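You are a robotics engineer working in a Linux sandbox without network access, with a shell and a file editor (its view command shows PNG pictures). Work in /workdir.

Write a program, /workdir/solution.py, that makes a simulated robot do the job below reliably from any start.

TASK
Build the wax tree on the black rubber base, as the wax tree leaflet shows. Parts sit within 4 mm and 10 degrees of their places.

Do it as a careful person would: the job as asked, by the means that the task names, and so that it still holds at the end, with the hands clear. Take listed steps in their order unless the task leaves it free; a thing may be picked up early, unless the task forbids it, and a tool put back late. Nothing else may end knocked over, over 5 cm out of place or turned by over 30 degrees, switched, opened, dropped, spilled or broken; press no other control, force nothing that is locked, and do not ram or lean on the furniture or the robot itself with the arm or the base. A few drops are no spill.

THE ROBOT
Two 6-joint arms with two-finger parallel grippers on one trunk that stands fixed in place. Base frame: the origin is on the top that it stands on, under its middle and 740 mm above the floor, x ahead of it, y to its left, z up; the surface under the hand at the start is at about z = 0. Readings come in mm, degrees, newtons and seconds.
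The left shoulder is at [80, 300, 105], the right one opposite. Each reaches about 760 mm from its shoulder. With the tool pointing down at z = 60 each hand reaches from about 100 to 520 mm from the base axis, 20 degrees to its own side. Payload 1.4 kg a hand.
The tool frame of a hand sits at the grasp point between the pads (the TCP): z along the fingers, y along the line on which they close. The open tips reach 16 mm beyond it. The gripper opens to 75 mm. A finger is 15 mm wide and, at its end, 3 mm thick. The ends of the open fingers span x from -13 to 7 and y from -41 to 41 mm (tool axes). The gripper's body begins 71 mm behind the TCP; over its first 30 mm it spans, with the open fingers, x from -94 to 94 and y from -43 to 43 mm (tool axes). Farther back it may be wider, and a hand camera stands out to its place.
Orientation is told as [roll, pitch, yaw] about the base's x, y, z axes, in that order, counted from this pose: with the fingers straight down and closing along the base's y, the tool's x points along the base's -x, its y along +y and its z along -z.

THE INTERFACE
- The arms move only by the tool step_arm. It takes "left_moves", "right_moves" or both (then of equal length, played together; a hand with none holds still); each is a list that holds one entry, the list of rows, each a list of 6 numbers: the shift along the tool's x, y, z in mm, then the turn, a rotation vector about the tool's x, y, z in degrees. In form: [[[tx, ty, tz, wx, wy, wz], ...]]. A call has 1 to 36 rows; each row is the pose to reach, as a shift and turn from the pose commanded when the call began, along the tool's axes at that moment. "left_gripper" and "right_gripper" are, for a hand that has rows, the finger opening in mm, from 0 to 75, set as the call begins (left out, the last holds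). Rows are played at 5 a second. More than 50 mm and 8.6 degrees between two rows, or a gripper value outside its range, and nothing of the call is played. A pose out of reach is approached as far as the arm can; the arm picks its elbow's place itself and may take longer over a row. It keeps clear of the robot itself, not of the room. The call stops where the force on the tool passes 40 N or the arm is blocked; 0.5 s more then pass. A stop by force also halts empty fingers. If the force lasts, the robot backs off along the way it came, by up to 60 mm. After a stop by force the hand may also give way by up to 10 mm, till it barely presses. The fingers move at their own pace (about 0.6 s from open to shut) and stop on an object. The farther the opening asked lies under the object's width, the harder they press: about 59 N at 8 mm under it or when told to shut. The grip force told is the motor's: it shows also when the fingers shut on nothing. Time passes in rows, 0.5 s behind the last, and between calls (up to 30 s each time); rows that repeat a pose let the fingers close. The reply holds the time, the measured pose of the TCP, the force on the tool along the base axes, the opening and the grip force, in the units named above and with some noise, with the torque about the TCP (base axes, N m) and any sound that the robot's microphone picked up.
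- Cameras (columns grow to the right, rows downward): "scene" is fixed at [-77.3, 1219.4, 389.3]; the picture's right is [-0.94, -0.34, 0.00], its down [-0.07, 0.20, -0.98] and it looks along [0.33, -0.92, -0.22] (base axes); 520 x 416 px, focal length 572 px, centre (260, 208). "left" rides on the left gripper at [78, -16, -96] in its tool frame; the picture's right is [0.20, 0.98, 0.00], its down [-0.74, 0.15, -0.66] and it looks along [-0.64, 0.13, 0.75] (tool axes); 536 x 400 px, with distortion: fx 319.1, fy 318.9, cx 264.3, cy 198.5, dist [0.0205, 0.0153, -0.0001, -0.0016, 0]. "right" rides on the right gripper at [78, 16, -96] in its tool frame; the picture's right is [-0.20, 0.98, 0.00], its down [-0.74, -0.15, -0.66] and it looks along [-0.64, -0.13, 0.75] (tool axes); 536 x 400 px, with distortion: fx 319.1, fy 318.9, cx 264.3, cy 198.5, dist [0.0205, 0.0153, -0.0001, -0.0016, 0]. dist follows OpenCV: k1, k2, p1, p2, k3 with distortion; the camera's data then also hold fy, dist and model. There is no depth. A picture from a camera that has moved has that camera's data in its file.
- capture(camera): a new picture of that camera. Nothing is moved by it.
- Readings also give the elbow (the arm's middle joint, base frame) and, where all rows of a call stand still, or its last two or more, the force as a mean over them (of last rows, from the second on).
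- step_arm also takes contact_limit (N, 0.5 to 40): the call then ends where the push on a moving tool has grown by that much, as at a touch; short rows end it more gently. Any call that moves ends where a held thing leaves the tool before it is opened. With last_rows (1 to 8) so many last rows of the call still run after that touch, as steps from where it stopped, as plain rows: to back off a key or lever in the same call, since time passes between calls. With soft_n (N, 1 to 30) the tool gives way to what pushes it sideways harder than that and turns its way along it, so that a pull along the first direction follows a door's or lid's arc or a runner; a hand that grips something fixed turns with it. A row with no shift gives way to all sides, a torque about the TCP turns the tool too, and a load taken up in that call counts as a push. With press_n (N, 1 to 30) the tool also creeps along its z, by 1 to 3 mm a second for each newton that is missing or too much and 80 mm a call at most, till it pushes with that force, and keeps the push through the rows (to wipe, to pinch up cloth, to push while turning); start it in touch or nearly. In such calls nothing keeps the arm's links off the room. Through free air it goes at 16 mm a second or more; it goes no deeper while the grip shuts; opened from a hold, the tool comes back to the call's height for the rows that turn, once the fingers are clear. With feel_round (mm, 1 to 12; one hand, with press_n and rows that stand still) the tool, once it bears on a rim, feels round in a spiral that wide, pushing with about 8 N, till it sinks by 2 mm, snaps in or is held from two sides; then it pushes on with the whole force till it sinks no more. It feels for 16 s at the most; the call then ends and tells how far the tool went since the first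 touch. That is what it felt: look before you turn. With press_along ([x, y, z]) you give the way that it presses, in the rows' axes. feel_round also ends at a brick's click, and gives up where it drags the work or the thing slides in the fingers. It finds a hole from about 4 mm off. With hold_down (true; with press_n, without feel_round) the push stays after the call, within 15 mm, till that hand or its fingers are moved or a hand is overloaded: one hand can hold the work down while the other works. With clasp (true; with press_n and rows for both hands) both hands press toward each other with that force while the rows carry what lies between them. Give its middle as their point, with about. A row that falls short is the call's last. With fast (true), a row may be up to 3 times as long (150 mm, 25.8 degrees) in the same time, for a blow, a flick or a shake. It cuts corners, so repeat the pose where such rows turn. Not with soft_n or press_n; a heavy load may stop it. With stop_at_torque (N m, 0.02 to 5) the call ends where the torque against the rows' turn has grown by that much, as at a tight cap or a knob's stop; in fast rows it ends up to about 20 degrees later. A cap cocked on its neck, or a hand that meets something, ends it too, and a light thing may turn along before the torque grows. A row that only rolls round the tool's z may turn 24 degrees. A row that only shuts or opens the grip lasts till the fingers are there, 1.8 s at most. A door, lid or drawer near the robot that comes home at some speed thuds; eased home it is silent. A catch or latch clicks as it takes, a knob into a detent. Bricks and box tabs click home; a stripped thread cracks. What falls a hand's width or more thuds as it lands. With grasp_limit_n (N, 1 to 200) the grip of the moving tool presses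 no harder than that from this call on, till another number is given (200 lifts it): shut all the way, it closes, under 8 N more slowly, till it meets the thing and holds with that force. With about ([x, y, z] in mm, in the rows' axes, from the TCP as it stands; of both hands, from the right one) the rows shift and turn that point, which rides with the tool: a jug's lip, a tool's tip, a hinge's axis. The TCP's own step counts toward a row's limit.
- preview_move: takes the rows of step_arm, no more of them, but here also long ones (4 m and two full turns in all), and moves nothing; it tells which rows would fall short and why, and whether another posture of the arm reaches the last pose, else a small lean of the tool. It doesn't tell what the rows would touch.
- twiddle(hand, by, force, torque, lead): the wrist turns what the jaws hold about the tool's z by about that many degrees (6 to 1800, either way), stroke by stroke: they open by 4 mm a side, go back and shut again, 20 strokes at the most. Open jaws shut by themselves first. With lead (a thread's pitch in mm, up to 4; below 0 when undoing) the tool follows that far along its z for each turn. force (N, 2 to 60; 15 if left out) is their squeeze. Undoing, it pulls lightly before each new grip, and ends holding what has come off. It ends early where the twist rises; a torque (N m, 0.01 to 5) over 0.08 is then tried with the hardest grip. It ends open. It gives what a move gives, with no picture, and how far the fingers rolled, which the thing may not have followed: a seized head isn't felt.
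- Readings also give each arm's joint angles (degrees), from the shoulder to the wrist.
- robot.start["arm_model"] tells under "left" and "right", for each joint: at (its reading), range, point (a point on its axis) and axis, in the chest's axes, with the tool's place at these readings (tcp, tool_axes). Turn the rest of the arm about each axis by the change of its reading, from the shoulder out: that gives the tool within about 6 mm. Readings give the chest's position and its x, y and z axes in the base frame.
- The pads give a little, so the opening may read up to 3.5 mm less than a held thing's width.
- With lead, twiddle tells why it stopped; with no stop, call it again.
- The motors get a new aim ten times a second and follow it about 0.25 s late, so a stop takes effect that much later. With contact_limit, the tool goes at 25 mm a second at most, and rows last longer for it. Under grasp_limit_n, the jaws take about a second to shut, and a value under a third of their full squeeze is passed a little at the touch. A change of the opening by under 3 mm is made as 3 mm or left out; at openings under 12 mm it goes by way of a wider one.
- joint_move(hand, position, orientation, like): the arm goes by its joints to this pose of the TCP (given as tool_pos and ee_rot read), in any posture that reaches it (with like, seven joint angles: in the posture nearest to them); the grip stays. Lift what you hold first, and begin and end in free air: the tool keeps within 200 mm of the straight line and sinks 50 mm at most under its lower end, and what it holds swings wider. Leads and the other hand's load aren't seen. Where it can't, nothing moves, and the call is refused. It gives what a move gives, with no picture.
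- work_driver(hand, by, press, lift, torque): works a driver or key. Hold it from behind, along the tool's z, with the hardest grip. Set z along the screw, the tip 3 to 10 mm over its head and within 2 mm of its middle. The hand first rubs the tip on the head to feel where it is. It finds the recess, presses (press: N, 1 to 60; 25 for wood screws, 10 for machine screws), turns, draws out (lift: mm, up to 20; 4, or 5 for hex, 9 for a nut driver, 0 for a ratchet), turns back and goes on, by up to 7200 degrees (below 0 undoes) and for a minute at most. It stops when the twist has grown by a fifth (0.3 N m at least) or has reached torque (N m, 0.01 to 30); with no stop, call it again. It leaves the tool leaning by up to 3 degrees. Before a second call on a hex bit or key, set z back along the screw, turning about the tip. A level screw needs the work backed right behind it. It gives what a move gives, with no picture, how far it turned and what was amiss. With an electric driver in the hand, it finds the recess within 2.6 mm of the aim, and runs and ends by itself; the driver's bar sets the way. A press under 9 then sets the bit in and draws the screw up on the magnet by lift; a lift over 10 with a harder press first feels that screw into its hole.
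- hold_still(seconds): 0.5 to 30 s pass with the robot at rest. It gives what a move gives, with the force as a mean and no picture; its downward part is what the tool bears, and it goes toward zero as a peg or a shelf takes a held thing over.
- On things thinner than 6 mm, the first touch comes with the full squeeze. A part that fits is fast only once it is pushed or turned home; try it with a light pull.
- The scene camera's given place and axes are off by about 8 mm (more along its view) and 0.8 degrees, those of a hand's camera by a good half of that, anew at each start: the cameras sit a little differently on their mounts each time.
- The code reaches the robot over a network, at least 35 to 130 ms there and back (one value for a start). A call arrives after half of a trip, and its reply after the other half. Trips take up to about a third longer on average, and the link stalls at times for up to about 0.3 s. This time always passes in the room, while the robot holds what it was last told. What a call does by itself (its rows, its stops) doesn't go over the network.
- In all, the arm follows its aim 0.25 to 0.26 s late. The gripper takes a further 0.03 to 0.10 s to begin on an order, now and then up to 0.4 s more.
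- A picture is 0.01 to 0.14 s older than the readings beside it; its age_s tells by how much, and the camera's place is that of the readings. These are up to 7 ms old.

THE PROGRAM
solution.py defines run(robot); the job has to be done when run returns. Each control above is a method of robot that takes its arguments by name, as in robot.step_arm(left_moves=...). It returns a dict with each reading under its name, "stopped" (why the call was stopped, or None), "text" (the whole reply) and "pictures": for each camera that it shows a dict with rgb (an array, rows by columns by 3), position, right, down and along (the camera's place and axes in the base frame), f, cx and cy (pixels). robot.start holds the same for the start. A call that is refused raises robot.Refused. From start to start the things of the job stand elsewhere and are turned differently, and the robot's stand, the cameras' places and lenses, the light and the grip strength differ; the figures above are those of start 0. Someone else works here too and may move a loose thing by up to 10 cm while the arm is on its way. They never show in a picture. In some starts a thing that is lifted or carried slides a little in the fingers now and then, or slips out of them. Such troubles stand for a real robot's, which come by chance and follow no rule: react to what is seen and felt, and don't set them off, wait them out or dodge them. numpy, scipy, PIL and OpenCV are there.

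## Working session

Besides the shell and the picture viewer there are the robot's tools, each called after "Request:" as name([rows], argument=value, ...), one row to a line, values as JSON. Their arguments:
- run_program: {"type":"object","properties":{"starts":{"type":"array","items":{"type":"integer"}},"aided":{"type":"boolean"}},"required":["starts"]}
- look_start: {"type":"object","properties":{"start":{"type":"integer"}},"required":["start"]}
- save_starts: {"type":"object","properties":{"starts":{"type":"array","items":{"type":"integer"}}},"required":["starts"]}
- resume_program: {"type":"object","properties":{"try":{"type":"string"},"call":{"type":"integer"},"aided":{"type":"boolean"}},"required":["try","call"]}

Start 0 reads:
time_s: 0.0
left_tool_pos: [397.8, 293.0, 112.5]
left_ee_rot: [-0.7, 0.6, 0.3]
left_contact_force: [-0.1, -0.7, -0.5]
left_moment: [0.03, 0.02, 0.01]
left_opening: 74.9
left_gripper_force: 0.0
left_joint angles: [0.7, 25.1, 0.0, 76.8, 78.6, 89.3, 1.0]
left_elbow: [191.9, 298.0, 344.1]
right_tool_pos: [397.7, -293.7, 120.8]
right_ee_rot: [0.7, 1.2, -0.5]
right_contact_force: [-1.1, 0.2, 0.0]
right_moment: [0.0, 0.0, 0.0]
right_opening: 74.9
right_gripper_force: 0.0
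right_joint angles: [0.6, 25.8, 0.0, 74.0, 81.4, 89.3, 1.1]
right_elbow: [195.1, -299.1, 343.1]
chest position: [-0.0, -0.0, 105.2]
chest axes: [[1.0, 0.0, 0.0], [0.0, 1.0, 0.0], [0.0, 0.0, 1.0]]
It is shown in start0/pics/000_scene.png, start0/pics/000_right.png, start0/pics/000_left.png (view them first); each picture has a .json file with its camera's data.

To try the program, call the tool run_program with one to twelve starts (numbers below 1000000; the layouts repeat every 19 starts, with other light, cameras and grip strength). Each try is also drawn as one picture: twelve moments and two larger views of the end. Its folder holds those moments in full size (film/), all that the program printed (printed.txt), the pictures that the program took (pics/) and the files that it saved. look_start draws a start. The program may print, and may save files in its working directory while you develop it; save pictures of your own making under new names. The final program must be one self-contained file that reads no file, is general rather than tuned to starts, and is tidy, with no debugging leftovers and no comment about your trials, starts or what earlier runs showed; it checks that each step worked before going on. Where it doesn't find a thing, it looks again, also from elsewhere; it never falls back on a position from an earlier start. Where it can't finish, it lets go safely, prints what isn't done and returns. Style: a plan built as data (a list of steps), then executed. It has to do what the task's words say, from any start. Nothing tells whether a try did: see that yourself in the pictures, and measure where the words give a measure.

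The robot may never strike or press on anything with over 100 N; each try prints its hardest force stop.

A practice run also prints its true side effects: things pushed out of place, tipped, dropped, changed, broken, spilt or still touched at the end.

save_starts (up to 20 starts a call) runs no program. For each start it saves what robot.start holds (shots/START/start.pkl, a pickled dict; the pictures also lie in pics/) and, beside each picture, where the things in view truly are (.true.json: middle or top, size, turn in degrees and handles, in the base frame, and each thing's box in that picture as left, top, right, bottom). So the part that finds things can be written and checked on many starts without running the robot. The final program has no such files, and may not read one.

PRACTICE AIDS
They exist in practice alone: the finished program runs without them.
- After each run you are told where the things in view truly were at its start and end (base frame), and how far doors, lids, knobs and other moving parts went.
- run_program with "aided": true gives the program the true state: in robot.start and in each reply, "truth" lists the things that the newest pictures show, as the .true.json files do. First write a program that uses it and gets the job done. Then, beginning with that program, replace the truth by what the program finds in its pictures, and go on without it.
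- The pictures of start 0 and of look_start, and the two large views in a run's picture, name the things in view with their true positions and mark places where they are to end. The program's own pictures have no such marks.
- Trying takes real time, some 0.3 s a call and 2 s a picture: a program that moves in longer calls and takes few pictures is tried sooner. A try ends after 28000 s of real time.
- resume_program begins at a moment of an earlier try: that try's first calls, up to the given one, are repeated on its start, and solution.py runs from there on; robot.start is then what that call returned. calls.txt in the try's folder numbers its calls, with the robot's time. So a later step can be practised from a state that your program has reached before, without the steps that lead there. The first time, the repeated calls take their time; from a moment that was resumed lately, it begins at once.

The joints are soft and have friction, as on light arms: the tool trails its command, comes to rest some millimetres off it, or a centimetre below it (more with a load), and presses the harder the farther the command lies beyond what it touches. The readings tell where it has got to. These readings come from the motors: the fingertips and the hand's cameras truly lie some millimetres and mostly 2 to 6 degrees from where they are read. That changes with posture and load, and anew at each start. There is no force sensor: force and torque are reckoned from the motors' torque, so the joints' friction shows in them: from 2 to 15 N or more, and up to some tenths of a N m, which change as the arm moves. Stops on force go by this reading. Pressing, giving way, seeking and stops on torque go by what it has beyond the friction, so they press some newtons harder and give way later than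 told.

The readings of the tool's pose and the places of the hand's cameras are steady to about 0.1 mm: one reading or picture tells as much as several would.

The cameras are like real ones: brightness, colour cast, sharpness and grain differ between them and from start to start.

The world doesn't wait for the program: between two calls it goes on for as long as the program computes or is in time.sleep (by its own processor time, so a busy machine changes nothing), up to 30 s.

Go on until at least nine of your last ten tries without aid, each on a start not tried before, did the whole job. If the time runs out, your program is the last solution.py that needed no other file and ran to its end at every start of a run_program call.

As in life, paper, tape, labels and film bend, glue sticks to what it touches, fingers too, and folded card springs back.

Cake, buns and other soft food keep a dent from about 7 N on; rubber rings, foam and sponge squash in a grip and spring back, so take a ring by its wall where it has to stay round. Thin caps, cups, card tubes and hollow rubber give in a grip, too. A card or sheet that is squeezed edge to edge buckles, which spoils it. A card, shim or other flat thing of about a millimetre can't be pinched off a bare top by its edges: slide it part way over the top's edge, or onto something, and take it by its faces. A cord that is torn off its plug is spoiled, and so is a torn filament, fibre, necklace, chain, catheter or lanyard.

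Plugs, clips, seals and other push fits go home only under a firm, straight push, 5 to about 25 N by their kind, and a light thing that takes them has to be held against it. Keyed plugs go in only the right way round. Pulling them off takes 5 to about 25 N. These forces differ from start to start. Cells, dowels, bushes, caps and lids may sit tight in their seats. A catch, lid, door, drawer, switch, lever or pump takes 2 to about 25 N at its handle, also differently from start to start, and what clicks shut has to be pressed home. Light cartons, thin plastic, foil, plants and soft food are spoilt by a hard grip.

```bash
cd /workdir; ls -laR . | head -50; cat start0/pics/*.json; nproc; free -g; python3 -c "import cv2, scipy, numpy; print(cv2.__version__, scipy.__version__, numpy.__version__)"
```

```text
.:
total 16
drwxr-xr-x  4 agent agent 4096 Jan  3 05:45 .
drwxr-xr-x 22 root  root  4096 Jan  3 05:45 ..
drwxr-xr-x  2 agent agent 4096 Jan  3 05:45 pics
drwxr-xr-x  3 agent agent 4096 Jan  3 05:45 start0

./pics:
total 8
drwxr-xr-x 2 agent agent 4096 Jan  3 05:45 .
drwxr-xr-x 4 agent agent 4096 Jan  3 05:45 ..

./start0:
total 12
drwxr-xr-x 3 agent agent 4096 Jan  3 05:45 .
drwxr-xr-x 4 agent agent 4096 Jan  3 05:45 ..
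drwxr-xr-x 2 agent agent 4096 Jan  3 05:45 pics

./start0/pics:
total 852
drwxr-xr-x 2 agent agent   4096 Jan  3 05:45 .
drwxr-xr-x 3 agent agent   4096 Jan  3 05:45 ..
-rw-r--r-- 1 agent agent    275 Jan  1  1970 000_left.json
-rw-r--r-- 1 agent agent 257837 Jan  1  1970 000_left.png
-rw-r--r-- 1 agent agent    275 Jan  1  1970 000_right.json
-rw-r--r-- 1 agent agent 266309 Jan  1  1970 000_right.png
-rw-r--r-- 1 agent agent    196 Jan  1  1970 000_scene.json
-rw-r--r-- 1 agent agent 320700 Jan  1  1970 000_scene.png
{"position": [319.7, 278.4, 209.3], "right": [-0.2079, 0.9781, -0.0098], "down": [0.7443, 0.1646, 0.6473], "along": [0.6346, 0.1273, -0.7622], "f": 319.1, "cx": 264.3, "cy": 198.5, "fy": 318.9, "dist": [0.0205, 0.0153, -0.0001, -0.0016, 0], "model": "radial", "age_s": 0.089}{"position": [321.8, -278.6, 219.9], "right": [0.2108, 0.9775, 0.0078], "down": [0.7513, -0.167, 0.6385], "along": [0.6254, -0.1288, -0.7696], "f": 319.1, "cx": 264.3, "cy": 198.5, "fy": 318.9, "dist": [0.0205, 0.0153, -0.0001, -0.0016, 0], "model": "radial", "age_s": 0.099}{"position": [-77.3, 1219.4, 389.3], "right": [-0.9408, -0.339, 0.0], "down": [-0.0737, 0.2045, -0.9761], "along": [0.3309, -0.9183, -0.2174], "f": 571.5, "cx": 260.0, "cy": 208.0, "age_s": 0.095}2
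               total        used        free      shared  buff/cache   available
Mem:               3           0           3           0           0           3
Swap:              0           0           0
4.12.0 1.16.1 2.3.5
```

View /workdir/start0/pics/000_scene.png

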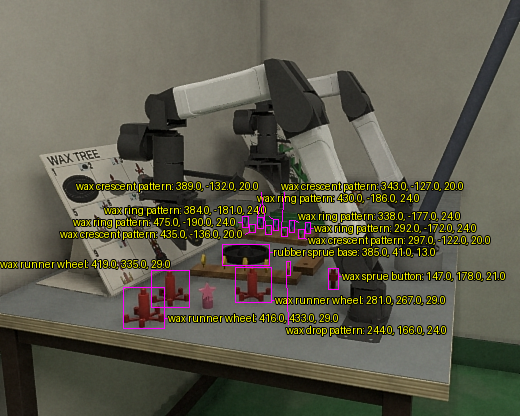

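View /workdir/start0/pics/000_right.png

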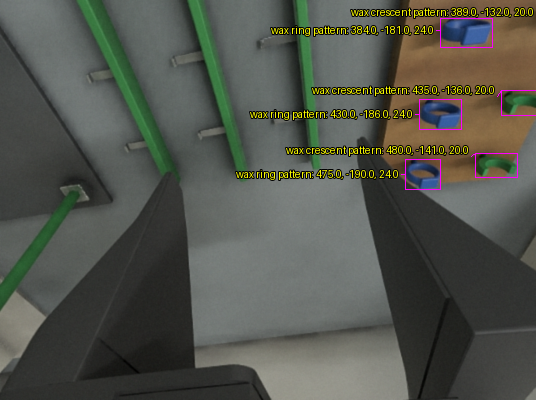

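View /workdir/start0/pics/000_left.png

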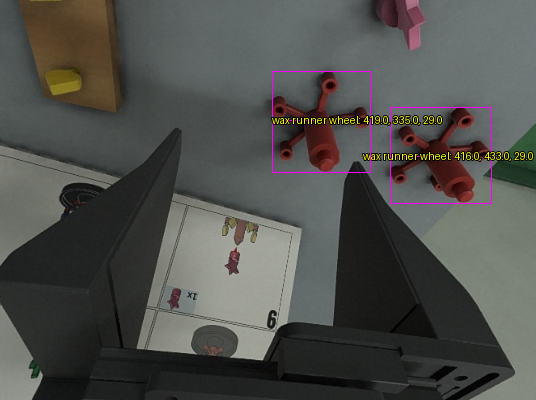

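Request:
save_starts(starts=[0,1,2,3,4,5,6,7,8,9,10,11,12,13,14,15,16,17,18])

```text
shots/0: start.pkl, pics/000_scene.true.json, pics/000_right.true.json, pics/000_left.true.json
shots/1: start.pkl, pics/000_scene.true.json, pics/000_right.true.json, pics/000_left.true.json
shots/2: start.pkl, pics/000_scene.true.json, pics/000_right.true.json, pics/000_left.true.json
shots/3: start.pkl, pics/000_scene.true.json, pics/000_right.true.json, pics/000_left.true.json
shots/4: start.pkl, pics/000_scene.true.json, pics/000_right.true.json, pics/000_left.true.json
shots/5: start.pkl, pics/000_scene.true.json, pics/000_right.true.json, pics/000_left.true.json
shots/6: start.pkl, pics/000_scene.true.json, pics/000_right.true.json, pics/000_left.true.json
shots/7: start.pkl, pics/000_scene.true.json, pics/000_right.true.json, pics/000_left.true.json
shots/8: start.pkl, pics/000_scene.true.json, pics/000_right.true.json, pics/000_left.true.json
shots/9: start.pkl, pics/000_scene.true.json, pics/000_right.true.json, pics/000_left.true.json
shots/10: start.pkl, pics/000_scene.true.json, pics/000_right.true.json, pics/000_left.true.json
shots/11: start.pkl, pics/000_scene.true.json, pics/000_right.true.json, pics/000_left.true.json
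shots/12: start.pkl, pics/000_scene.true.json, pics/000_right.true.json, pics/000_left.true.json
shots/13: start.pkl, pics/000_scene.true.json, pics/000_right.true.json, pics/000_left.true.json
shots/14: start.pkl, pics/000_scene.true.json, pics/000_right.true.json, pics/000_left.true.json
shots/15: start.pkl, pics/000_scene.true.json, pics/000_right.true.json, pics/000_left.true.json
shots/16: start.pkl, pics/000_scene.true.json, pics/000_right.true.json, pics/000_left.true.json
shots/17: start.pkl, pics/000_scene.true.json, pics/000_right.true.json, pics/000_left.true.json
shots/18: start.pkl, pics/000_scene.true.json, pics/000_right.true.json, pics/000_left.true.json
```

Request:
look_start(start=0)

```text
time_s: 0.0
left_tool_pos: [397.8, 293.0, 112.5]
left_ee_rot: [-0.7, 0.6, 0.3]
left_contact_force: [-0.1, -0.7, -0.5]
left_moment: [0.03, 0.02, 0.01]
left_opening: 74.9
left_gripper_force: 0.0
left_joint angles: [0.7, 25.1, 0.0, 76.8, 78.6, 89.3, 1.0]
left_elbow: [191.9, 298.0, 344.1]
right_tool_pos: [397.7, -293.7, 120.8]
right_ee_rot: [0.7, 1.2, -0.5]
right_contact_force: [-1.1, 0.2, 0.0]
right_moment: [0.0, 0.0, 0.0]
right_opening: 74.9
right_gripper_force: 0.0
right_joint angles: [0.6, 25.8, 0.0, 74.0, 81.4, 89.3, 1.1]
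right_elbow: [195.1, -299.1, 343.1]
chest position: [-0.0, -0.0, 105.2]
chest axes: [[1.0, 0.0, 0.0], [0.0, 1.0, 0.0], [0.0, 0.0, 1.0]]
pictures: runs/002_start0/pics/000_scene.png, runs/002_start0/pics/000_right.png, runs/002_start0/pics/000_left.png
```

```bash
cd /workdir; ls shots/0 shots/0/pics; cat shots/0/pics/000_scene.true.json; echo; cat shots/0/pics/000_left.true.json; python3 -c "
import pickle
d=pickle.load(open('shots/0/start.pkl','rb'))
for k,v in d.items():
    if k!='pictures': print(k,repr(v))
for k,v in d['pictures'].items(): print(k,{a:(b if a!='rgb' else b.shape) for a,b in v.items()})
"
```

```text
shots/0:
pics
start.pkl

shots/0/pics:
000_left.json
000_left.png
000_left.true.json
000_right.json
000_right.png
000_right.true.json
000_scene.json
000_scene.png
000_scene.true.json
{"time_s": 0.0, "things": [{"name": "rubber sprue base", "centre": [385.0, 41.0, 13.0], "size": [110.0, 110.0, 26.0], "yaw": 142.0, "tilt": 0, "foot_top_z": [0.0, 26.0], "box": [222, 244, 269, 265]}, {"name": "wax sprue button", "centre": [147.0, 178.0, 21.0], "size": [19.0, 19.0, 41.0], "yaw": -57.0, "tilt": 0, "foot_top_z": [0.0, 41.0], "box": [328, 268, 338, 289]}, {"name": "wax runner wheel", "centre": [281.0, 267.0, 29.0], "size": [68.0, 66.0, 57.0], "yaw": -57.0, "tilt": 0, "foot_top_z": [0.0, 57.0], "box": [235, 267, 271, 302]}, {"name": "wax ring pattern", "centre": [292.0, -172.0, 24.0], "size": [21.0, 8.0, 38.0], "yaw": -96.0, "tilt": 0, "foot_top_z": [5.0, 43.0], "box": [305, 222, 310, 233]}, {"name": "wax ring pattern", "centre": [338.0, -177.0, 24.0], "size": [21.0, 8.0, 38.0], "yaw": -96.0, "tilt": 0, "foot_top_z": [5.0, 43.0], "box": [289, 220, 294, 232]}, {"name": "wax ring pattern", "centre": [384.0, -181.0, 24.0], "size": [21.0, 8.0, 38.0], "yaw": -96.0, "tilt":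 0, "foot_top_z": [5.0, 43.0], "box": [273, 219, 278, 230]}, {"name": "wax ring pattern", "centre": [430.0, -186.0, 24.0], "size": [21.0, 8.0, 38.0], "yaw": -96.0, "tilt": 0, "foot_top_z": [5.0, 43.0], "box": [257, 217, 263, 228]}, {"name": "wax ring pattern", "centre": [475.0, -190.0, 24.0], "size": [21.0, 8.0, 38.0], "yaw": -96.0, "tilt": 0, "foot_top_z": [5.0, 43.0], "box": [242, 216, 248, 227]}, {"name": "wax runner wheel", "centre": [416.0, 433.0, 29.0], "size": [68.0, 66.0, 57.0], "yaw": -86.0, "tilt": 0, "foot_top_z": [0.0, 57.0], "box": [123, 287, 164, 328]}, {"name": "wax crescent pattern", "centre": [297.0, -122.0, 20.0], "size": [22.0, 6.0, 30.0], "yaw": -96.0, "tilt": 0, "foot_top_z": [5.0, 35.0], "box": [298, 229, 304, 238]}, {"name": "wax crescent pattern", "centre": [343.0, -127.0, 20.0], "size": [22.0, 6.0, 30.0], "yaw": -96.0, "tilt": 0, "foot_top_z": [5.0, 35.0], "box": [281, 227, 287, 236]}, {"name": "wax crescent pattern", "centre": [389.0, -132.0, 20.0], "size": [22.0, 6.0, 30.0], "yaw": -96.0, "tilt": 0, "foot_top_z": [5.0, 35.0], "box": [265, 225, 271, 234]}, {"name": "wax crescent pattern", "centre": [435.0, -136.0, 20.0], "size": [22.0, 6.0, 30.0], "yaw": -96.0, "tilt": 0, "foot_top_z": [5.0, 35.0], "box": [249, 224, 255, 232]}, {"name": "wax crescent pattern", "centre": [480.0, -141.0, 20.0], "size": [22.0, 6.0, 30.0], "yaw": -96.0, "tilt": 0, "foot_top_z": [5.0, 35.0]}, {"name": "wax runner wheel", "centre": [419.0, 335.0, 29.0], "size": [68.0, 66.0, 57.0], "yaw": -81.0, "tilt": 0, "foot_top_z": [0.0, 57.0], "box": [151, 270, 189, 307]}, {"name": "wax drop pattern", "centre": [244.0, 166.0, 24.0], "size": [17.0, 6.0, 37.0], "yaw": -87.0, "tilt": 0, "foot_top_z": [5.0, 42.0], "box": [286, 261, 290, 275]}]}
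{"time_s": 0.0, "things": [{"name": "rubber sprue base", "centre": [385.0, 41.0, 13.0], "size": [110.0, 110.0, 26.0], "yaw": 142.0, "tilt": 0, "foot_top_z": [0.0, 26.0]}, {"name": "wax sprue button", "centre": [147.0, 178.0, 21.0], "size": [19.0, 19.0, 41.0], "yaw": -57.0, "tilt": 0, "foot_top_z": [0.0, 41.0]}, {"name": "wax runner wheel", "centre": [281.0, 267.0, 29.0], "size": [68.0, 66.0, 57.0], "yaw": -57.0, "tilt": 0, "foot_top_z": [0.0, 57.0]}, {"name": "wax ring pattern", "centre": [292.0, -172.0, 24.0], "size": [21.0, 8.0, 38.0], "yaw": -96.0, "tilt": 0, "foot_top_z": [5.0, 43.0]}, {"name": "wax ring pattern", "centre": [338.0, -177.0, 24.0], "size": [21.0, 8.0, 38.0], "yaw": -96.0, "tilt": 0, "foot_top_z": [5.0, 43.0]}, {"name": "wax ring pattern", "centre": [384.0, -181.0, 24.0], "size": [21.0, 8.0, 38.0], "yaw": -96.0, "tilt": 0, "foot_top_z": [5.0, 43.0]}, {"name": "wax ring pattern", "centre": [430.0, -186.0, 24.0], "size": [21.0, 8.0, 38.0], "yaw": -96.0, "tilt": 0, "foot_top_z": [5.0, 43.0]}, {"name": "wax ring pattern", "centre": [475.0, -190.0, 24.0], "size": [21.0, 8.0, 38.0], "yaw": -96.0, "tilt": 0, "foot_top_z": [5.0, 43.0]}, {"name": "wax runner wheel", "centre": [416.0, 433.0, 29.0], "size": [68.0, 66.0, 57.0], "yaw": -86.0, "tilt": 0, "foot_top_z": [0.0, 57.0], "box": [390, 107, 491, 203]}, {"name": "wax crescent pattern", "centre": [297.0, -122.0, 20.0], "size": [22.0, 6.0, 30.0], "yaw": -96.0, "tilt": 0, "foot_top_z": [5.0, 35.0]}, {"name": "wax crescent pattern", "centre": [343.0, -127.0, 20.0], "size": [22.0, 6.0, 30.0], "yaw": -96.0, "tilt": 0, "foot_top_z": [5.0, 35.0]}, {"name": "wax crescent pattern", "centre": [389.0, -132.0, 20.0], "size": [22.0, 6.0, 30.0], "yaw": -96.0, "tilt": 0, "foot_top_z": [5.0, 35.0]}, {"name": "wax crescent pattern",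 "centre": [435.0, -136.0, 20.0], "size": [22.0, 6.0, 30.0], "yaw": -96.0, "tilt": 0, "foot_top_z": [5.0, 35.0]}, {"name": "wax crescent pattern", "centre": [480.0, -141.0, 20.0], "size": [22.0, 6.0, 30.0], "yaw": -96.0, "tilt": 0, "foot_top_z": [5.0, 35.0]}, {"name": "wax runner wheel", "centre": [419.0, 335.0, 29.0], "size": [68.0, 66.0, 57.0], "yaw": -81.0, "tilt": 0, "foot_top_z": [0.0, 57.0], "box": [272, 71, 370, 172]}, {"name": "wax drop pattern", "centre": [244.0, 166.0, 24.0], "size": [17.0, 6.0, 37.0], "yaw": -87.0, "tilt": 0, "foot_top_z": [5.0, 42.0]}]}stopped None
text 'time_s: 0.0\nleft_tool_pos: [397.8, 293.0, 112.5]\nleft_ee_rot: [-0.7, 0.6, 0.3]\nleft_contact_force: [-0.1, -0.7, -0.5]\nleft_moment: [0.03, 0.02, 0.01]\nleft_opening: 74.9\nleft_gripper_force: 0.0\nleft_joint angles: [0.7, 25.1, 0.0, 76.8, 78.6, 89.3, 1.0]\nleft_elbow: [191.9, 298.0, 344.1]\nright_tool_pos: [397.7, -293.7, 120.8]\nright_ee_rot: [0.7, 1.2, -0.5]\nright_contact_force: [-1.1, 0.2, 0.0]\nright_moment: [0.0, 0.0, 0.0]\nright_opening: 74.9\nright_gripper_force: 0.0\nright_joint angles: [0.6, 25.8, 0.0, 74.0, 81.4, 89.3, 1.1]\nright_elbow: [195.1, -299.1, 343.1]\nchest position: [-0.0, -0.0, 105.2]\nchest axes: [[1.0, 0.0, 0.0], [0.0, 1.0, 0.0], [0.0, 0.0, 1.0]]'
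time_s 0.0
left_tool_pos [397.8, 293.0, 112.5]
left_ee_rot [-0.7, 0.6, 0.3]
left_contact_force [-0.1, -0.7, -0.5]
left_moment [0.03, 0.02, 0.01]
left_opening 74.9
left_gripper_force 0.0
left_joint angles [0.7, 25.1, 0.0, 76.8, 78.6, 89.3, 1.0]
left_elbow [191.9, 298.0, 344.1]
right_tool_pos [397.7, -293.7, 120.8]
right_ee_rot [0.7, 1.2, -0.5]
right_contact_force [-1.1, 0.2, 0.0]
right_moment [0.0, 0.0, 0.0]
right_opening 74.9
right_gripper_force 0.0
right_joint angles [0.6, 25.8, 0.0, 74.0, 81.4, 89.3, 1.1]
right_elbow [195.1, -299.1, 343.1]
chest position [-0.0, -0.0, 105.2]
chest axes [[1.0, 0.0, 0.0], [0.0, 1.0, 0.0], [0.0, 0.0, 1.0]]
arm_model {'left': {'at': [0.7, 25.1, 0.0, 76.83, 78.62, 89.28, 1.0], 'range': [[-148.0, 173.0], [-88.0, 118.0], [0.0, 0.0], [2.0, 175.0], [-88.0, 88.0], [2.0, 178.0], [-118.0, 118.0]], 'point': [[60.0, 300.0, -40.9], [80.0, 299.7, 0.0], [80.0, 299.7, 0.0], [192.0, 298.4, 239.1], [444.1, 295.3, 247.1], [482.9, 294.8, 172.8], [443.0, 294.9, 137.9]], 'axis': [[0.0, 0.0, -1.0], [0.0122, 0.9999, 0.0], [0.0, 0.0, 0.0], [0.0122, 0.9999, 0.0], [0.0122, 0.9999, 0.0], [0.9999, -0.0122, -0.0096], [0.0098, 0.0124, 0.9999]], 'slides': [False, False, False, False, False, False, False], 'tcp': [397.7, 293.0, 7.3], 'tool_axes': [[-0.9999, -0.0053, 0.0098], [-0.0054, 0.9999, -0.0123], [-0.0098, -0.0124, -0.9999]]}, 'right': {'at': [0.61, 25.84, 0.0, 73.95, 81.41, 89.28, 1.06], 'range': [[-148.0, 173.0], [-88.0, 118.0], [0.0, 0.0], [2.0, 175.0], [-88.0, 88.0], [2.0, 178.0], [-118.0, 118.0]], 'point': [[60.0, -300.0, -40.9], [80.0, -299.8, 0.0], [80.0, -299.8, 0.0], [195.1, -298.5, 237.6], [446.7, -295.8, 255.1], [484.6, -295.5, 180.3], [444.4, -295.5, 145.8]], 'axis': [[0.0, 0.0, 1.0], [-0.0107, 0.9999, 0.0], [0.0, 0.0, 0.0], [-0.0107, 0.9999, 0.0], [-0.0107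, 0.9999, 0.0], [-0.9997, -0.0107, 0.0211], [-0.0212, 0.0123, -0.9997]], 'slides': [False, False, False, False, False, False, False], 'tcp': [397.6, -293.5, 15.8], 'tool_axes': [[-0.9997, 0.0079, 0.0213], [0.0081, 0.9999, 0.0121], [-0.0212, 0.0123, -0.9997]]}}
scene {'position': array([ -77.3, 1219.4,  389.3]), 'right': array([-0.9408, -0.339 ,  0.    ]), 'down': array([-0.0737,  0.2045, -0.9761]), 'along': array([ 0.3309, -0.9183, -0.2174]), 'f': 571.5, 'cx': 260.0, 'cy': 208.0, 'age_s': 0.095, 'rgb': (416, 520, 3)}
right {'position': array([ 321.8, -278.6,  219.9]), 'right': array([0.2108, 0.9775, 0.0078]), 'down': array([ 0.7513, -0.167 ,  0.6385]), 'along': array([ 0.6254, -0.1288, -0.7696]), 'f': 319.1, 'cx': 264.3, 'cy': 198.5, 'fy': 318.9, 'dist': array([ 0.0205,  0.0153, -0.0001, -0.0016,  0.    ]), 'model': 'radial', 'age_s': 0.099, 'rgb': (400, 536, 3)}
left {'position': array([319.7, 278.4, 209.3]), 'right': array([-0.2079,  0.9781, -0.0098]), 'down': array([0.7443, 0.1646, 0.6473]), 'along': array([ 0.6346,  0.1273, -0.7622]), 'f': 319.1, 'cx': 264.3, 'cy': 198.5, 'fy': 318.9, 'dist': array([ 0.0205,  0.0153, -0.0001, -0.0016,  0.    ]), 'model': 'radial', 'age_s': 0.089, 'rgb': (400, 536, 3)}
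```

```bash
cd /workdir; mkdir -p v; python3 -c "
from PIL import Image
im=Image.open('shots/0/pics/000_scene.png'); im.crop((20,100,400,370)).resize((1520,1080),Image.LANCZOS).save('v/a.png')
W=Image.new('RGB',(520*4,416*3))
for i in range(12):
    W.paste(Image.open(f'shots/{i+1}/pics/000_scene.png'),(520*(i%4),416*(i//4)))
W.save('v/b.png')
"
```

```text
(no output)
```

View /workdir/v/a.png

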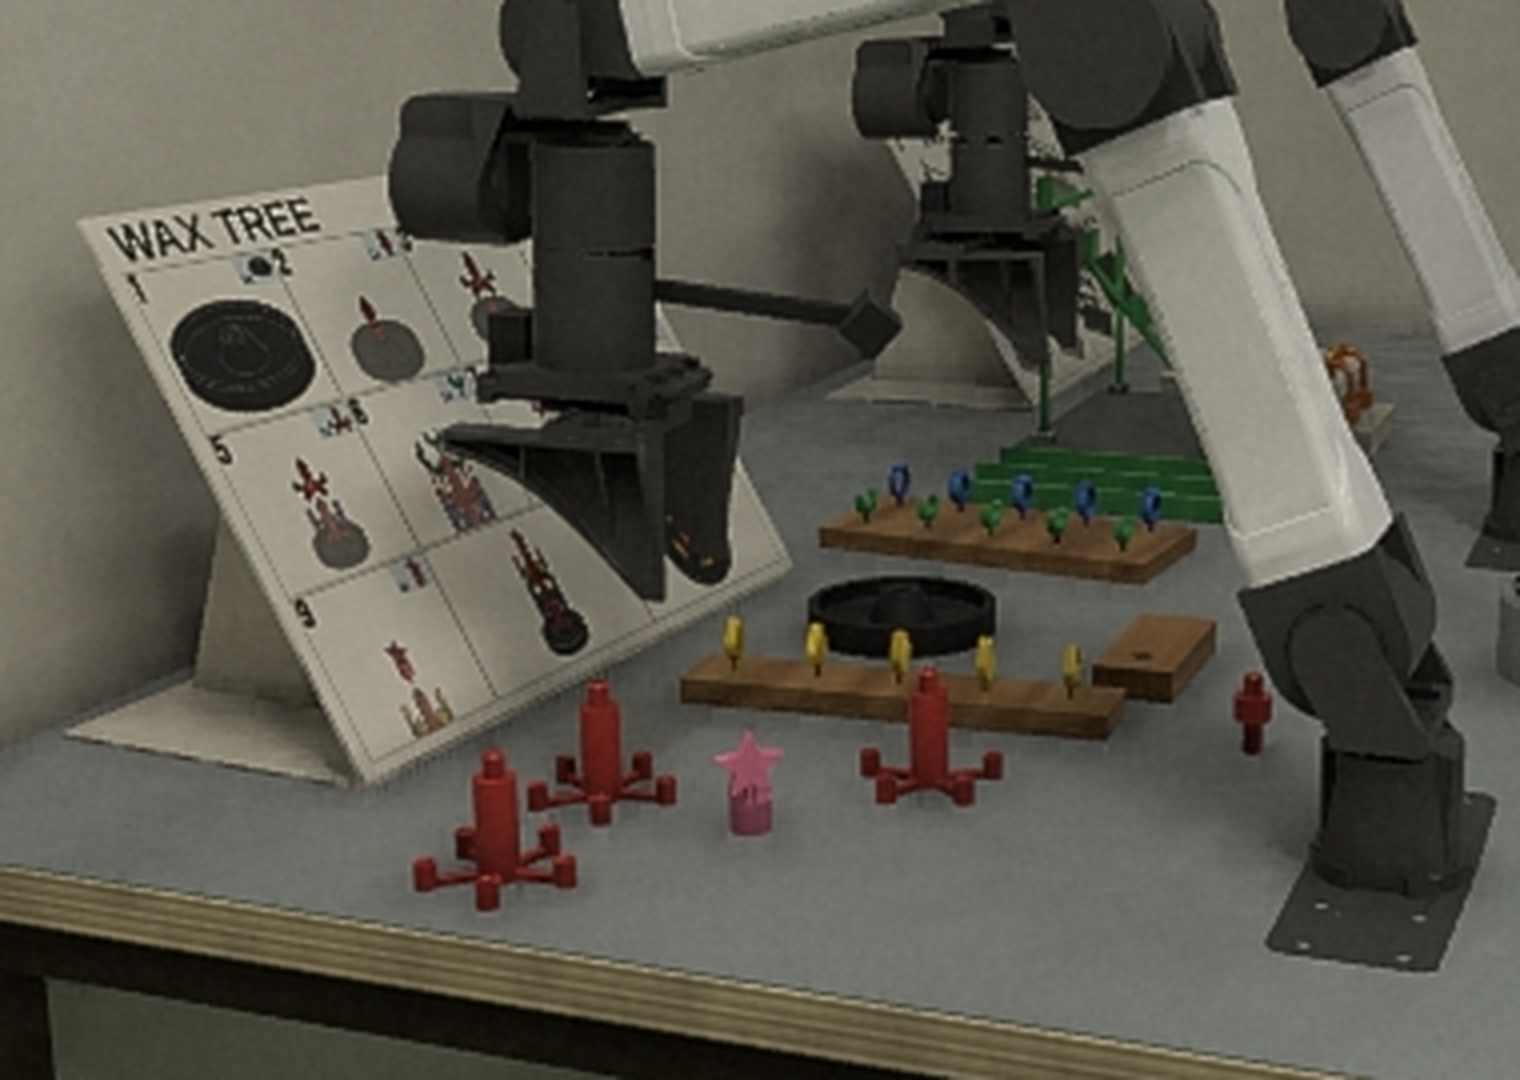

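View /workdir/v/b.png

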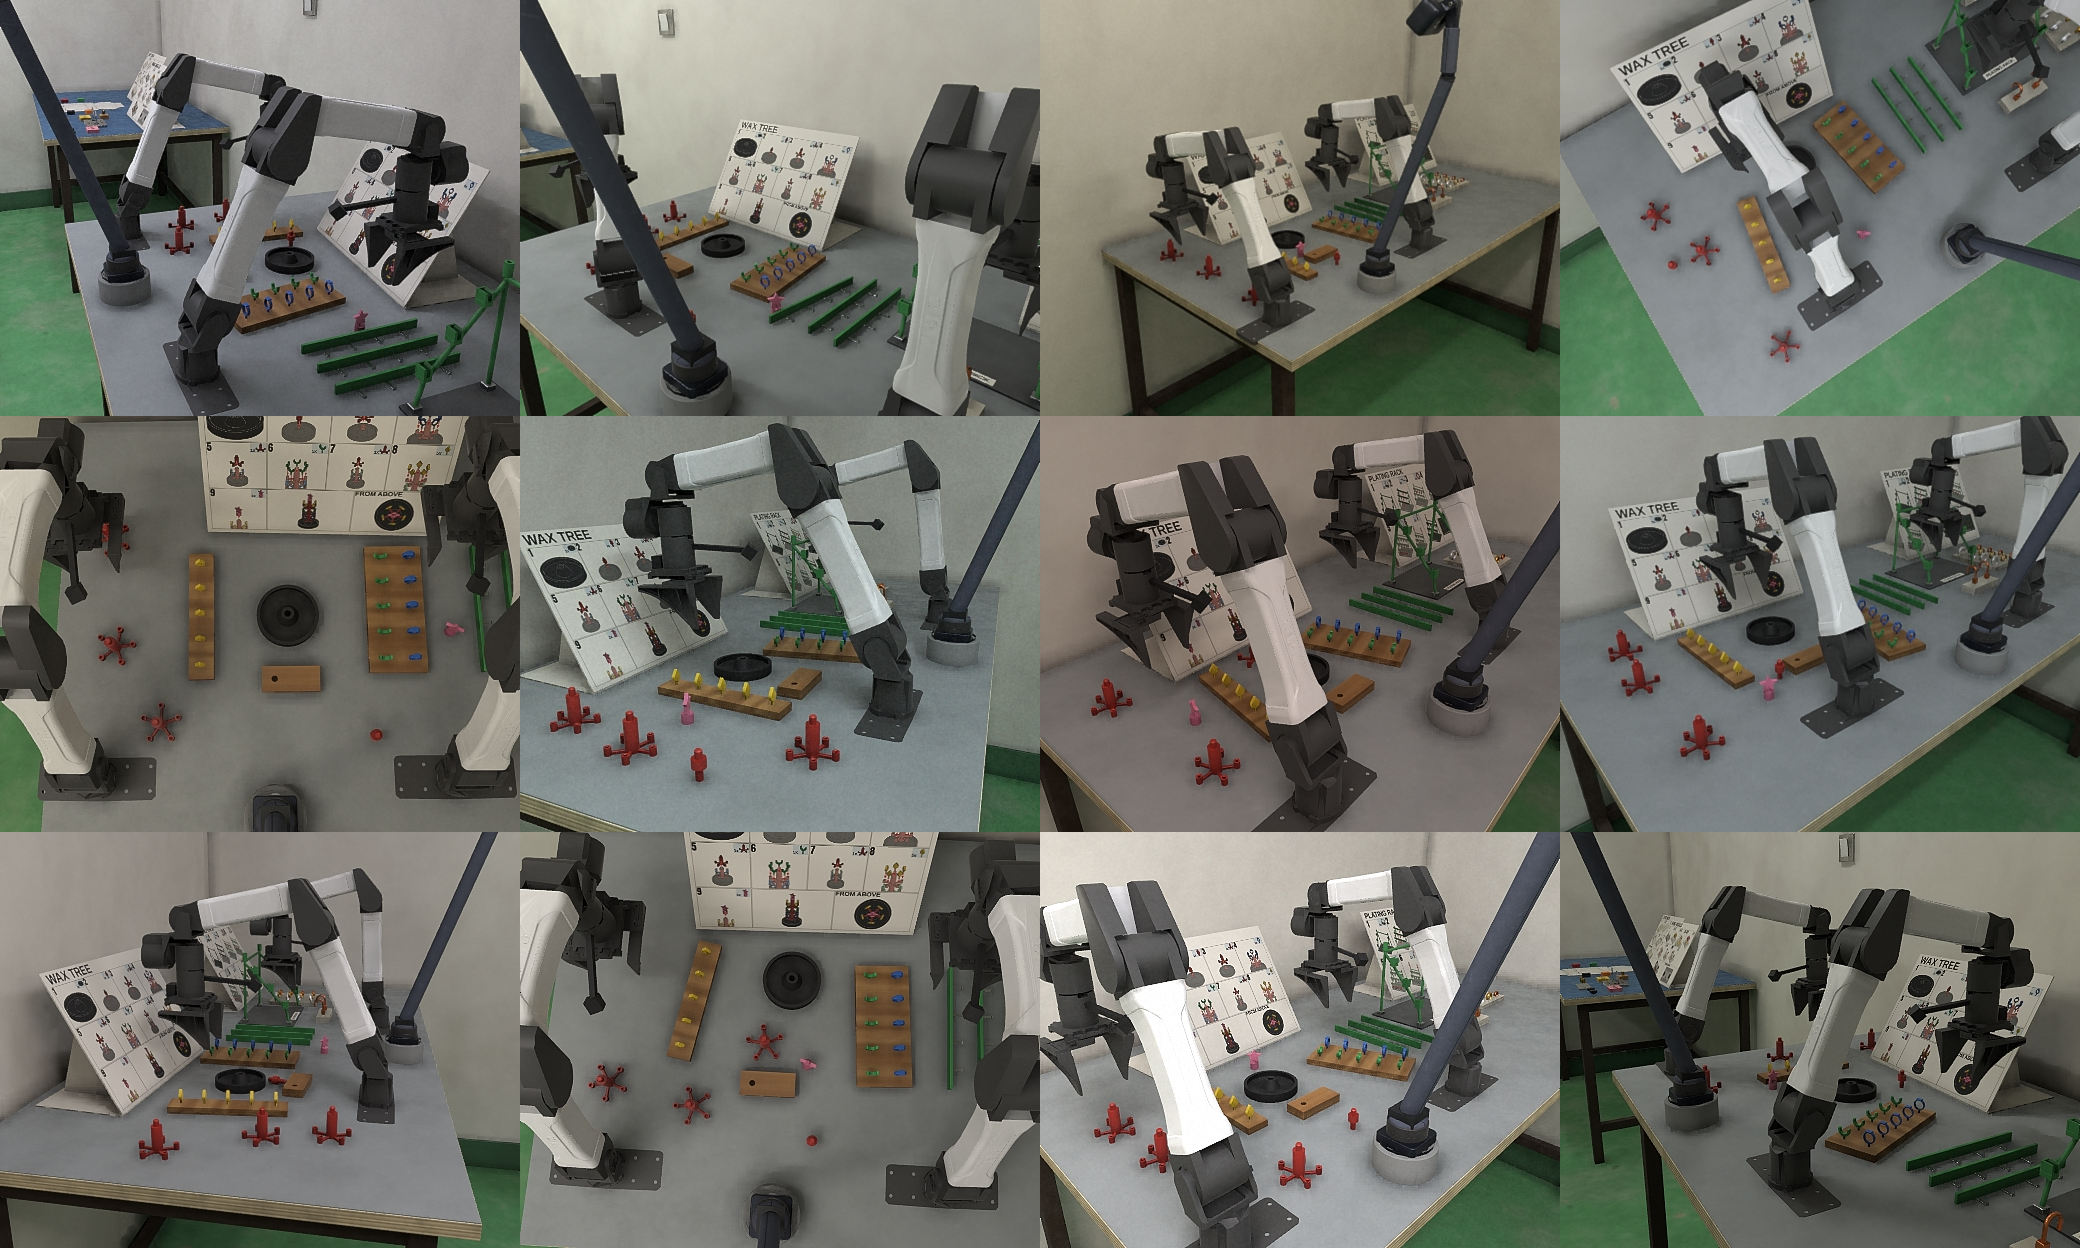

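```bash
cd /workdir; python3 -c "
import json,collections
for s in range(19):
    t=json.load(open(f'shots/{s}/pics/000_scene.true.json'))['things']
    print('---',s, json.load(open(f'shots/{s}/pics/000_scene.json'))['position'])
    seen=collections.Counter()
    out=[]
    for x in t:
        seen[x['name']]+=1
        if 'pattern' in x['name'] and 'star' not in x['name'] and seen[x['name']]>1: continue
        out.append('%s %s y%d t%d'%(x['name'].replace('wax ','').replace(' pattern','').replace('runner ','').replace('sprue ',''),[int(v) for v in x['centre']],x['yaw'],x['tilt']))
    print('; '.join(out))
t=json.load(open(f'shots/5/pics/000_scene.true.json'))['things']
d={}
for x in t: d[x['name']]=x
for x in d.values(): print(x)
"
python3 -c "
from PIL import Image
W=Image.new('RGB',(520*3,416*2))
for i in range(6):
    W.paste(Image.open(f'shots/{i+13}/pics/000_scene.png'),(520*(i%3),416*(i//3)))
W.save('v/b.png')
"
```

```text
--- 0 [-77.3, 1219.4, 389.3]
rubber base [385, 41, 13] y142 t0; button [147, 178, 21] y-57 t0; wheel [281, 267, 29] y-57 t0; ring [292, -172, 24] y-96 t0; wheel [416, 433, 29] y-86 t0; crescent [297, -122, 20] y-96 t0; wheel [419, 335, 29] y-81 t0; drop [244, 166, 24] y-87 t0
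--- 1 [-148.2, -1020.7, 531.6]
rubber base [365, 10, 13] y-90 t0; button [408, 95, 21] y163 t0; wheel [198, 305, 29] y-34 t0; ring [182, -194, 24] y-82 t0; wheel [154, 172, 29] y-49 t0; crescent [221, -138, 20] y-82 t0; wheel [327, 329, 29] y153 t0; drop [396, 166, 24] y-94 t0
--- 2 [-333.1, -446.1, 493.3]
rubber base [375, 365, 13] y49 t0; button [103, 146, 21] y23 t0; wheel [120, 492, 29] y6 t0; ring [282, 132, 24] y-83 t0; wheel [295, 592, 29] y-88 t0; crescent [276, 182, 20] y-83 t0; wheel [416, 628, 29] y-83 t0; drop [283, 492, 24] y-90 t0
--- 3 [-796.6, 1087.3, 690.2]
rubber base [374, -38, 13] y-166 t0; button [156, -22, 21] y-140 t0; wheel [168, 272, 29] y-138 t0; ring [391, -255, 24] y-82 t0; wheel [371, 263, 29] y75 t0; crescent [383, -206, 20] y-82 t0; wheel [535, 275, 29] y-109 t0; drop [169, 88, 24] y-92 t0; star [270, 8, 24] y-104 t0; pronged bar [350, -374, 9] y0 t0; wide board [296, -244, 7] y-82 t0; pronged bar [350, -430, 9] y0 t0; pronged bar [350, -486, 9] y0 t0; narrow board [260, 85, 7] y-92 t0; tree leaflet [599, -83, 133] y-88 t0
--- 4 [62.9, 373.2, 1080.8]
rubber base [373, 230, 13] y76 t0; button [322, 585, 21] y32 t0; wheel [32, 469, 29] y-107 t0; ring [247, 29, 24] y-82 t0; wheel [312, 513, 29] y-99 t0; crescent [286, 85, 20] y-82 t0; wheel [449, 561, 29] y12 t0; drop [346, 372, 24] y-100 t0; star [149, 180, 24] y-128 t0; copper hook [238, -330, 38] y-90 t3
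--- 5 [79.0, 0.8, 990.6]
rubber base [339, -26, 13] y97 t0; button [128, -169, 21] y70 t0; wheel [152, 191, 29] y18 t0; ring [257, -242, 24] y-90 t0; wheel [285, 278, 29] y-67 t0; crescent [258, -192, 20] y-90 t0; wheel [489, 296, 29] y-104 t0; drop [249, 126, 24] y-89 t0
--- 6 [-62.7, 1009.1, 316.6]
rubber base [356, 237, 13] y-124 t0; button [228, 587, 21] y-30 t0; wheel [128, 481, 29] y130 t0; ring [216, 37, 24] y-80 t0; wheel [345, 567, 29] y-156 t0; crescent [207, 87, 20] y-80 t0; wheel [476, 535, 29] y-129 t0; drop [227, 383, 24] y-93 t0
--- 7 [-243.4, 675.5, 503.3]
rubber base [290, 70, 13] y-90 t0; wheel [215, 347, 29] y37 t0; ring [200, -142, 24] y-72 t0; wheel [400, 88, 29] y-83 t0; crescent [185, -94, 20] y-72 t0; wheel [476, 370, 29] y-112 t0; drop [262, 222, 24] y-100 t0
--- 8 [-396.3, 781.7, 489.1]
rubber base [377, 256, 13] y135 t0; button [214, 349, 21] y-143 t0; wheel [358, 563, 29] y-80 t0; ring [130, 64, 24] y-101 t0; wheel [140, 556, 29] y-177 t0; crescent [139, 114, 20] y-101 t0; wheel [497, 541, 29] y-14 t0; drop [260, 413, 24] y-89 t0
--- 9 [69.7, 1398.4, 449.3]
rubber base [349, 256, 13] y74 t0; button [271, 239, 9] y-104 t90; wheel [137, 475, 29] y146 t0; ring [271, 60, 24] y-90 t0; wheel [250, 499, 29] y-46 t0; crescent [317, 110, 20] y-90 t0; wheel [413, 585, 29] y151 t0; drop [248, 388, 24] y-83 t0
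--- 10 [129.5, -8.3, 978.3]
rubber base [424, -14, 13] y165 t0; button [128, -64, 21] y-172 t0; wheel [215, 311, 29] y51 t0; ring [256, -217, 24] y-87 t0; wheel [176, 154, 29] y-105 t0; crescent [254, -167, 20] y-87 t0; wheel [304, 30, 29] y98 t0; drop [286, 183, 24] y-100 t0
--- 11 [-334.2, 550.3, 470.3]
rubber base [334, -17, 13] y18 t0; button [122, -23, 21] y-92 t0; wheel [100, 132, 29] y34 t0; ring [208, -306, 24] y-67 t0; wheel [281, 264, 29] y96 t0; crescent [189, -260, 20] y-67 t0; wheel [407, 283, 29] y159 t0; drop [258, 100, 24] y-90 t0
--- 12 [-284.3, -1004.5, 440.3]
rubber base [343, -28, 13] y-34 t0; button [463, -49, 21] y102 t0; wheel [80, 148, 29] y94 t0; ring [215, -285, 24] y-66 t0; wheel [323, 281, 29] y12 t0; crescent [195, -239, 20] y-66 t0; wheel [580, 247, 29] y-88 t0; drop [227, 138, 24] y-87 t0
--- 13 [-49.1, -90.6, 969.1]
rubber base [349, 88, 13] y-100 t0; button [191, -34, 21] y-41 t0; wheel [140, 201, 29] y-47 t0; ring [136, -158, 24] y-87 t0; wheel [232, 328, 29] y63 t0; crescent [133, -108, 20] y-87 t0; wheel [384, 316, 29] y95 t0; drop [395, 203, 24] y-87 t0
--- 14 [-178.6, -407.8, 732.9]
rubber base [392, 84, 13] y64 t0; button [443, 400, 21] y79 t0; wheel [219, 320, 29] y-69 t0; ring [222, -123, 24] y-84 t0; wheel [345, 308, 29] y171 t0; crescent [217, -73, 20] y-84 t0; wheel [511, 370, 29] y71 t0; drop [258, 200, 24] y-90 t0
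--- 15 [-424.2, -909.3, 519.3]
rubber base [361, -64, 13] y62 t0; button [180, -46, 21] y-107 t0; wheel [169, 235, 29] y-19 t0; ring [185, -277, 24] y-79 t0; wheel [362, 285, 29] y-110 t0; crescent [221, -219, 20] y-79 t0; wheel [521, 291, 29] y-105 t0; drop [176, 68, 24] y-86 t0
--- 16 [-213.4, 1193.5, 596.4]
rubber base [337, 183, 13] y-86 t0; button [427, 229, 21] y10 t0; wheel [276, 382, 29] y13 t0; ring [298, 18, 24] y-91 t0; wheel [97, 451, 29] y-125 t0; crescent [253, 69, 20] y-91 t0; wheel [438, 407, 29] y-117 t0; drop [258, 300, 24] y-90 t0
--- 17 [-572.7, -806.6, 468.2]
rubber base [339, -37, 13] y-96 t0; button [147, -43, 21] y-138 t0; wheel [251, 301, 29] y-81 t0; ring [268, -273, 24] y-92 t0; crescent [316, -224, 20] y-92 t0; wheel [444, 302, 29] y-14 t0; drop [166, 71, 24] y-75 t0
--- 18 [45.0, -753.9, 337.6]
rubber base [381, -15, 13] y25 t0; button [220, -135, 21] y-86 t0; ring [280, -227, 24] y-84 t0; wheel [382, 280, 29] y-87 t0; crescent [275, -177, 20] y-84 t0; wheel [550, 281, 29] y168 t0; drop [283, 117, 24] y-86 t0
{'name': 'rubber sprue base', 'centre': [339.0, -26.0, 13.0], 'size': [110.0, 110.0, 26.0], 'yaw': 97.0, 'tilt': 0, 'foot_top_z': [0.0, 26.0], 'box': [257, 168, 319, 231]}
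{'name': 'wax sprue button', 'centre': [128.0, -169.0, 21.0], 'size': [19.0, 19.0, 41.0], 'yaw': 70.0, 'tilt': 0, 'foot_top_z': [0.0, 41.0], 'box': [370, 313, 383, 325]}
{'name': 'wax runner wheel', 'centre': [489.0, 296.0, 29.0], 'size': [68.0, 66.0, 57.0], 'yaw': -104.0, 'tilt': 0, 'foot_top_z': [0.0, 57.0], 'box': [102, 108, 130, 141]}
{'name': 'wax ring pattern', 'centre': [441.0, -243.0, 24.0], 'size': [21.0, 8.0, 38.0], 'yaw': -90.0, 'tilt': 0, 'foot_top_z': [5.0, 43.0], 'box': [402, 134, 415, 144]}
{'name': 'wax crescent pattern', 'centre': [442.0, -193.0, 20.0], 'size': [22.0, 6.0, 30.0], 'yaw': -90.0, 'tilt': 0, 'foot_top_z': [5.0, 35.0], 'box': [374, 137, 387, 144]}
{'name': 'wax drop pattern', 'centre': [249.0, 126.0, 24.0], 'size': [17.0, 6.0, 37.0], 'yaw': -89.0, 'tilt': 0, 'foot_top_z': [5.0, 42.0], 'box': [195, 246, 205, 251]}
```

View /workdir/v/b.png

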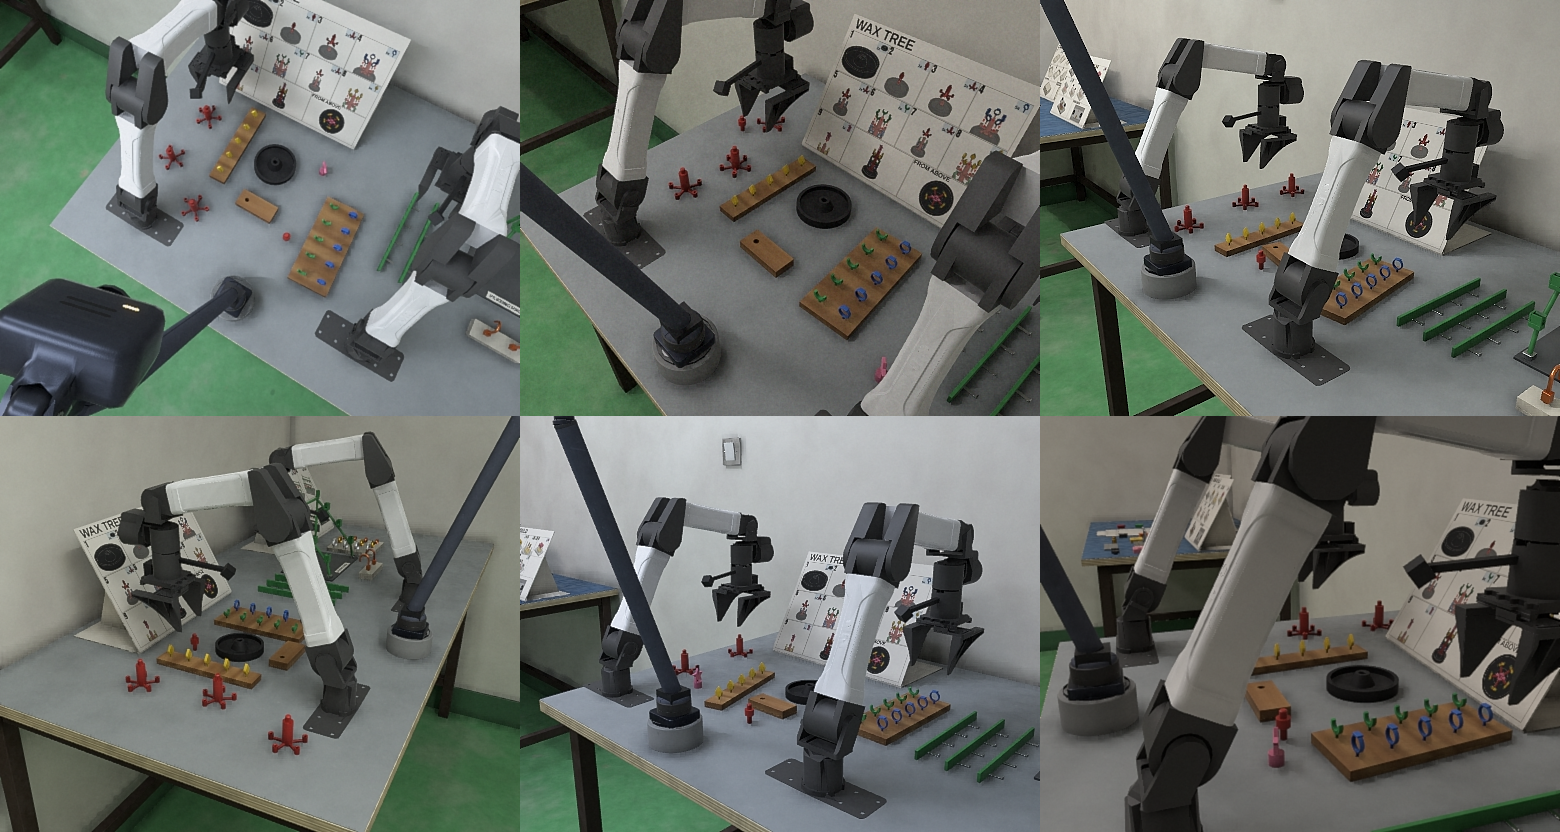

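```bash
cd /workdir; cat > solution.py <<'E'
import numpy as np, json
def run(robot):
    print([m for m in dir(robot) if not m.startswith('_')])
    seen={}
    def note(r):
        for t in r.get('truth',[]) if isinstance(r.get('truth'),list) else r['truth']['things']:
            seen[(t['name'],tuple(t['centre']))]=t
    print(robot.start['truth'])
    for pos,ori in [([330,150,250],[0,-25,0]),([330,150,250],[0,0,0]),([330,50,250],[0,20,-30]),([330,330,250],[0,25,0])]:
        try:
            r=robot.joint_move(hand='left',position=pos,orientation=ori)
            print(r['text']); print(r.keys())
            r=robot.capture(camera='left'); print(r['text'], r.keys()); note(r)
        except robot.Refused as e: print('refused',e)
    r=robot.step_arm(left_moves=[[[0,0,5,0,0,0]]]); print(r['text'],r.keys(),r['pictures'].keys())
    r=robot.preview_move(left_moves=[[[0,0,5,0,0,0],[-400,0,0,0,0,0]]]); print(r['text'],r.keys())
    r=robot.hold_still(seconds=0.5); print(r['text'],r.keys())
    for t in seen.values(): print(t)
E
```

```text
(no output)
```

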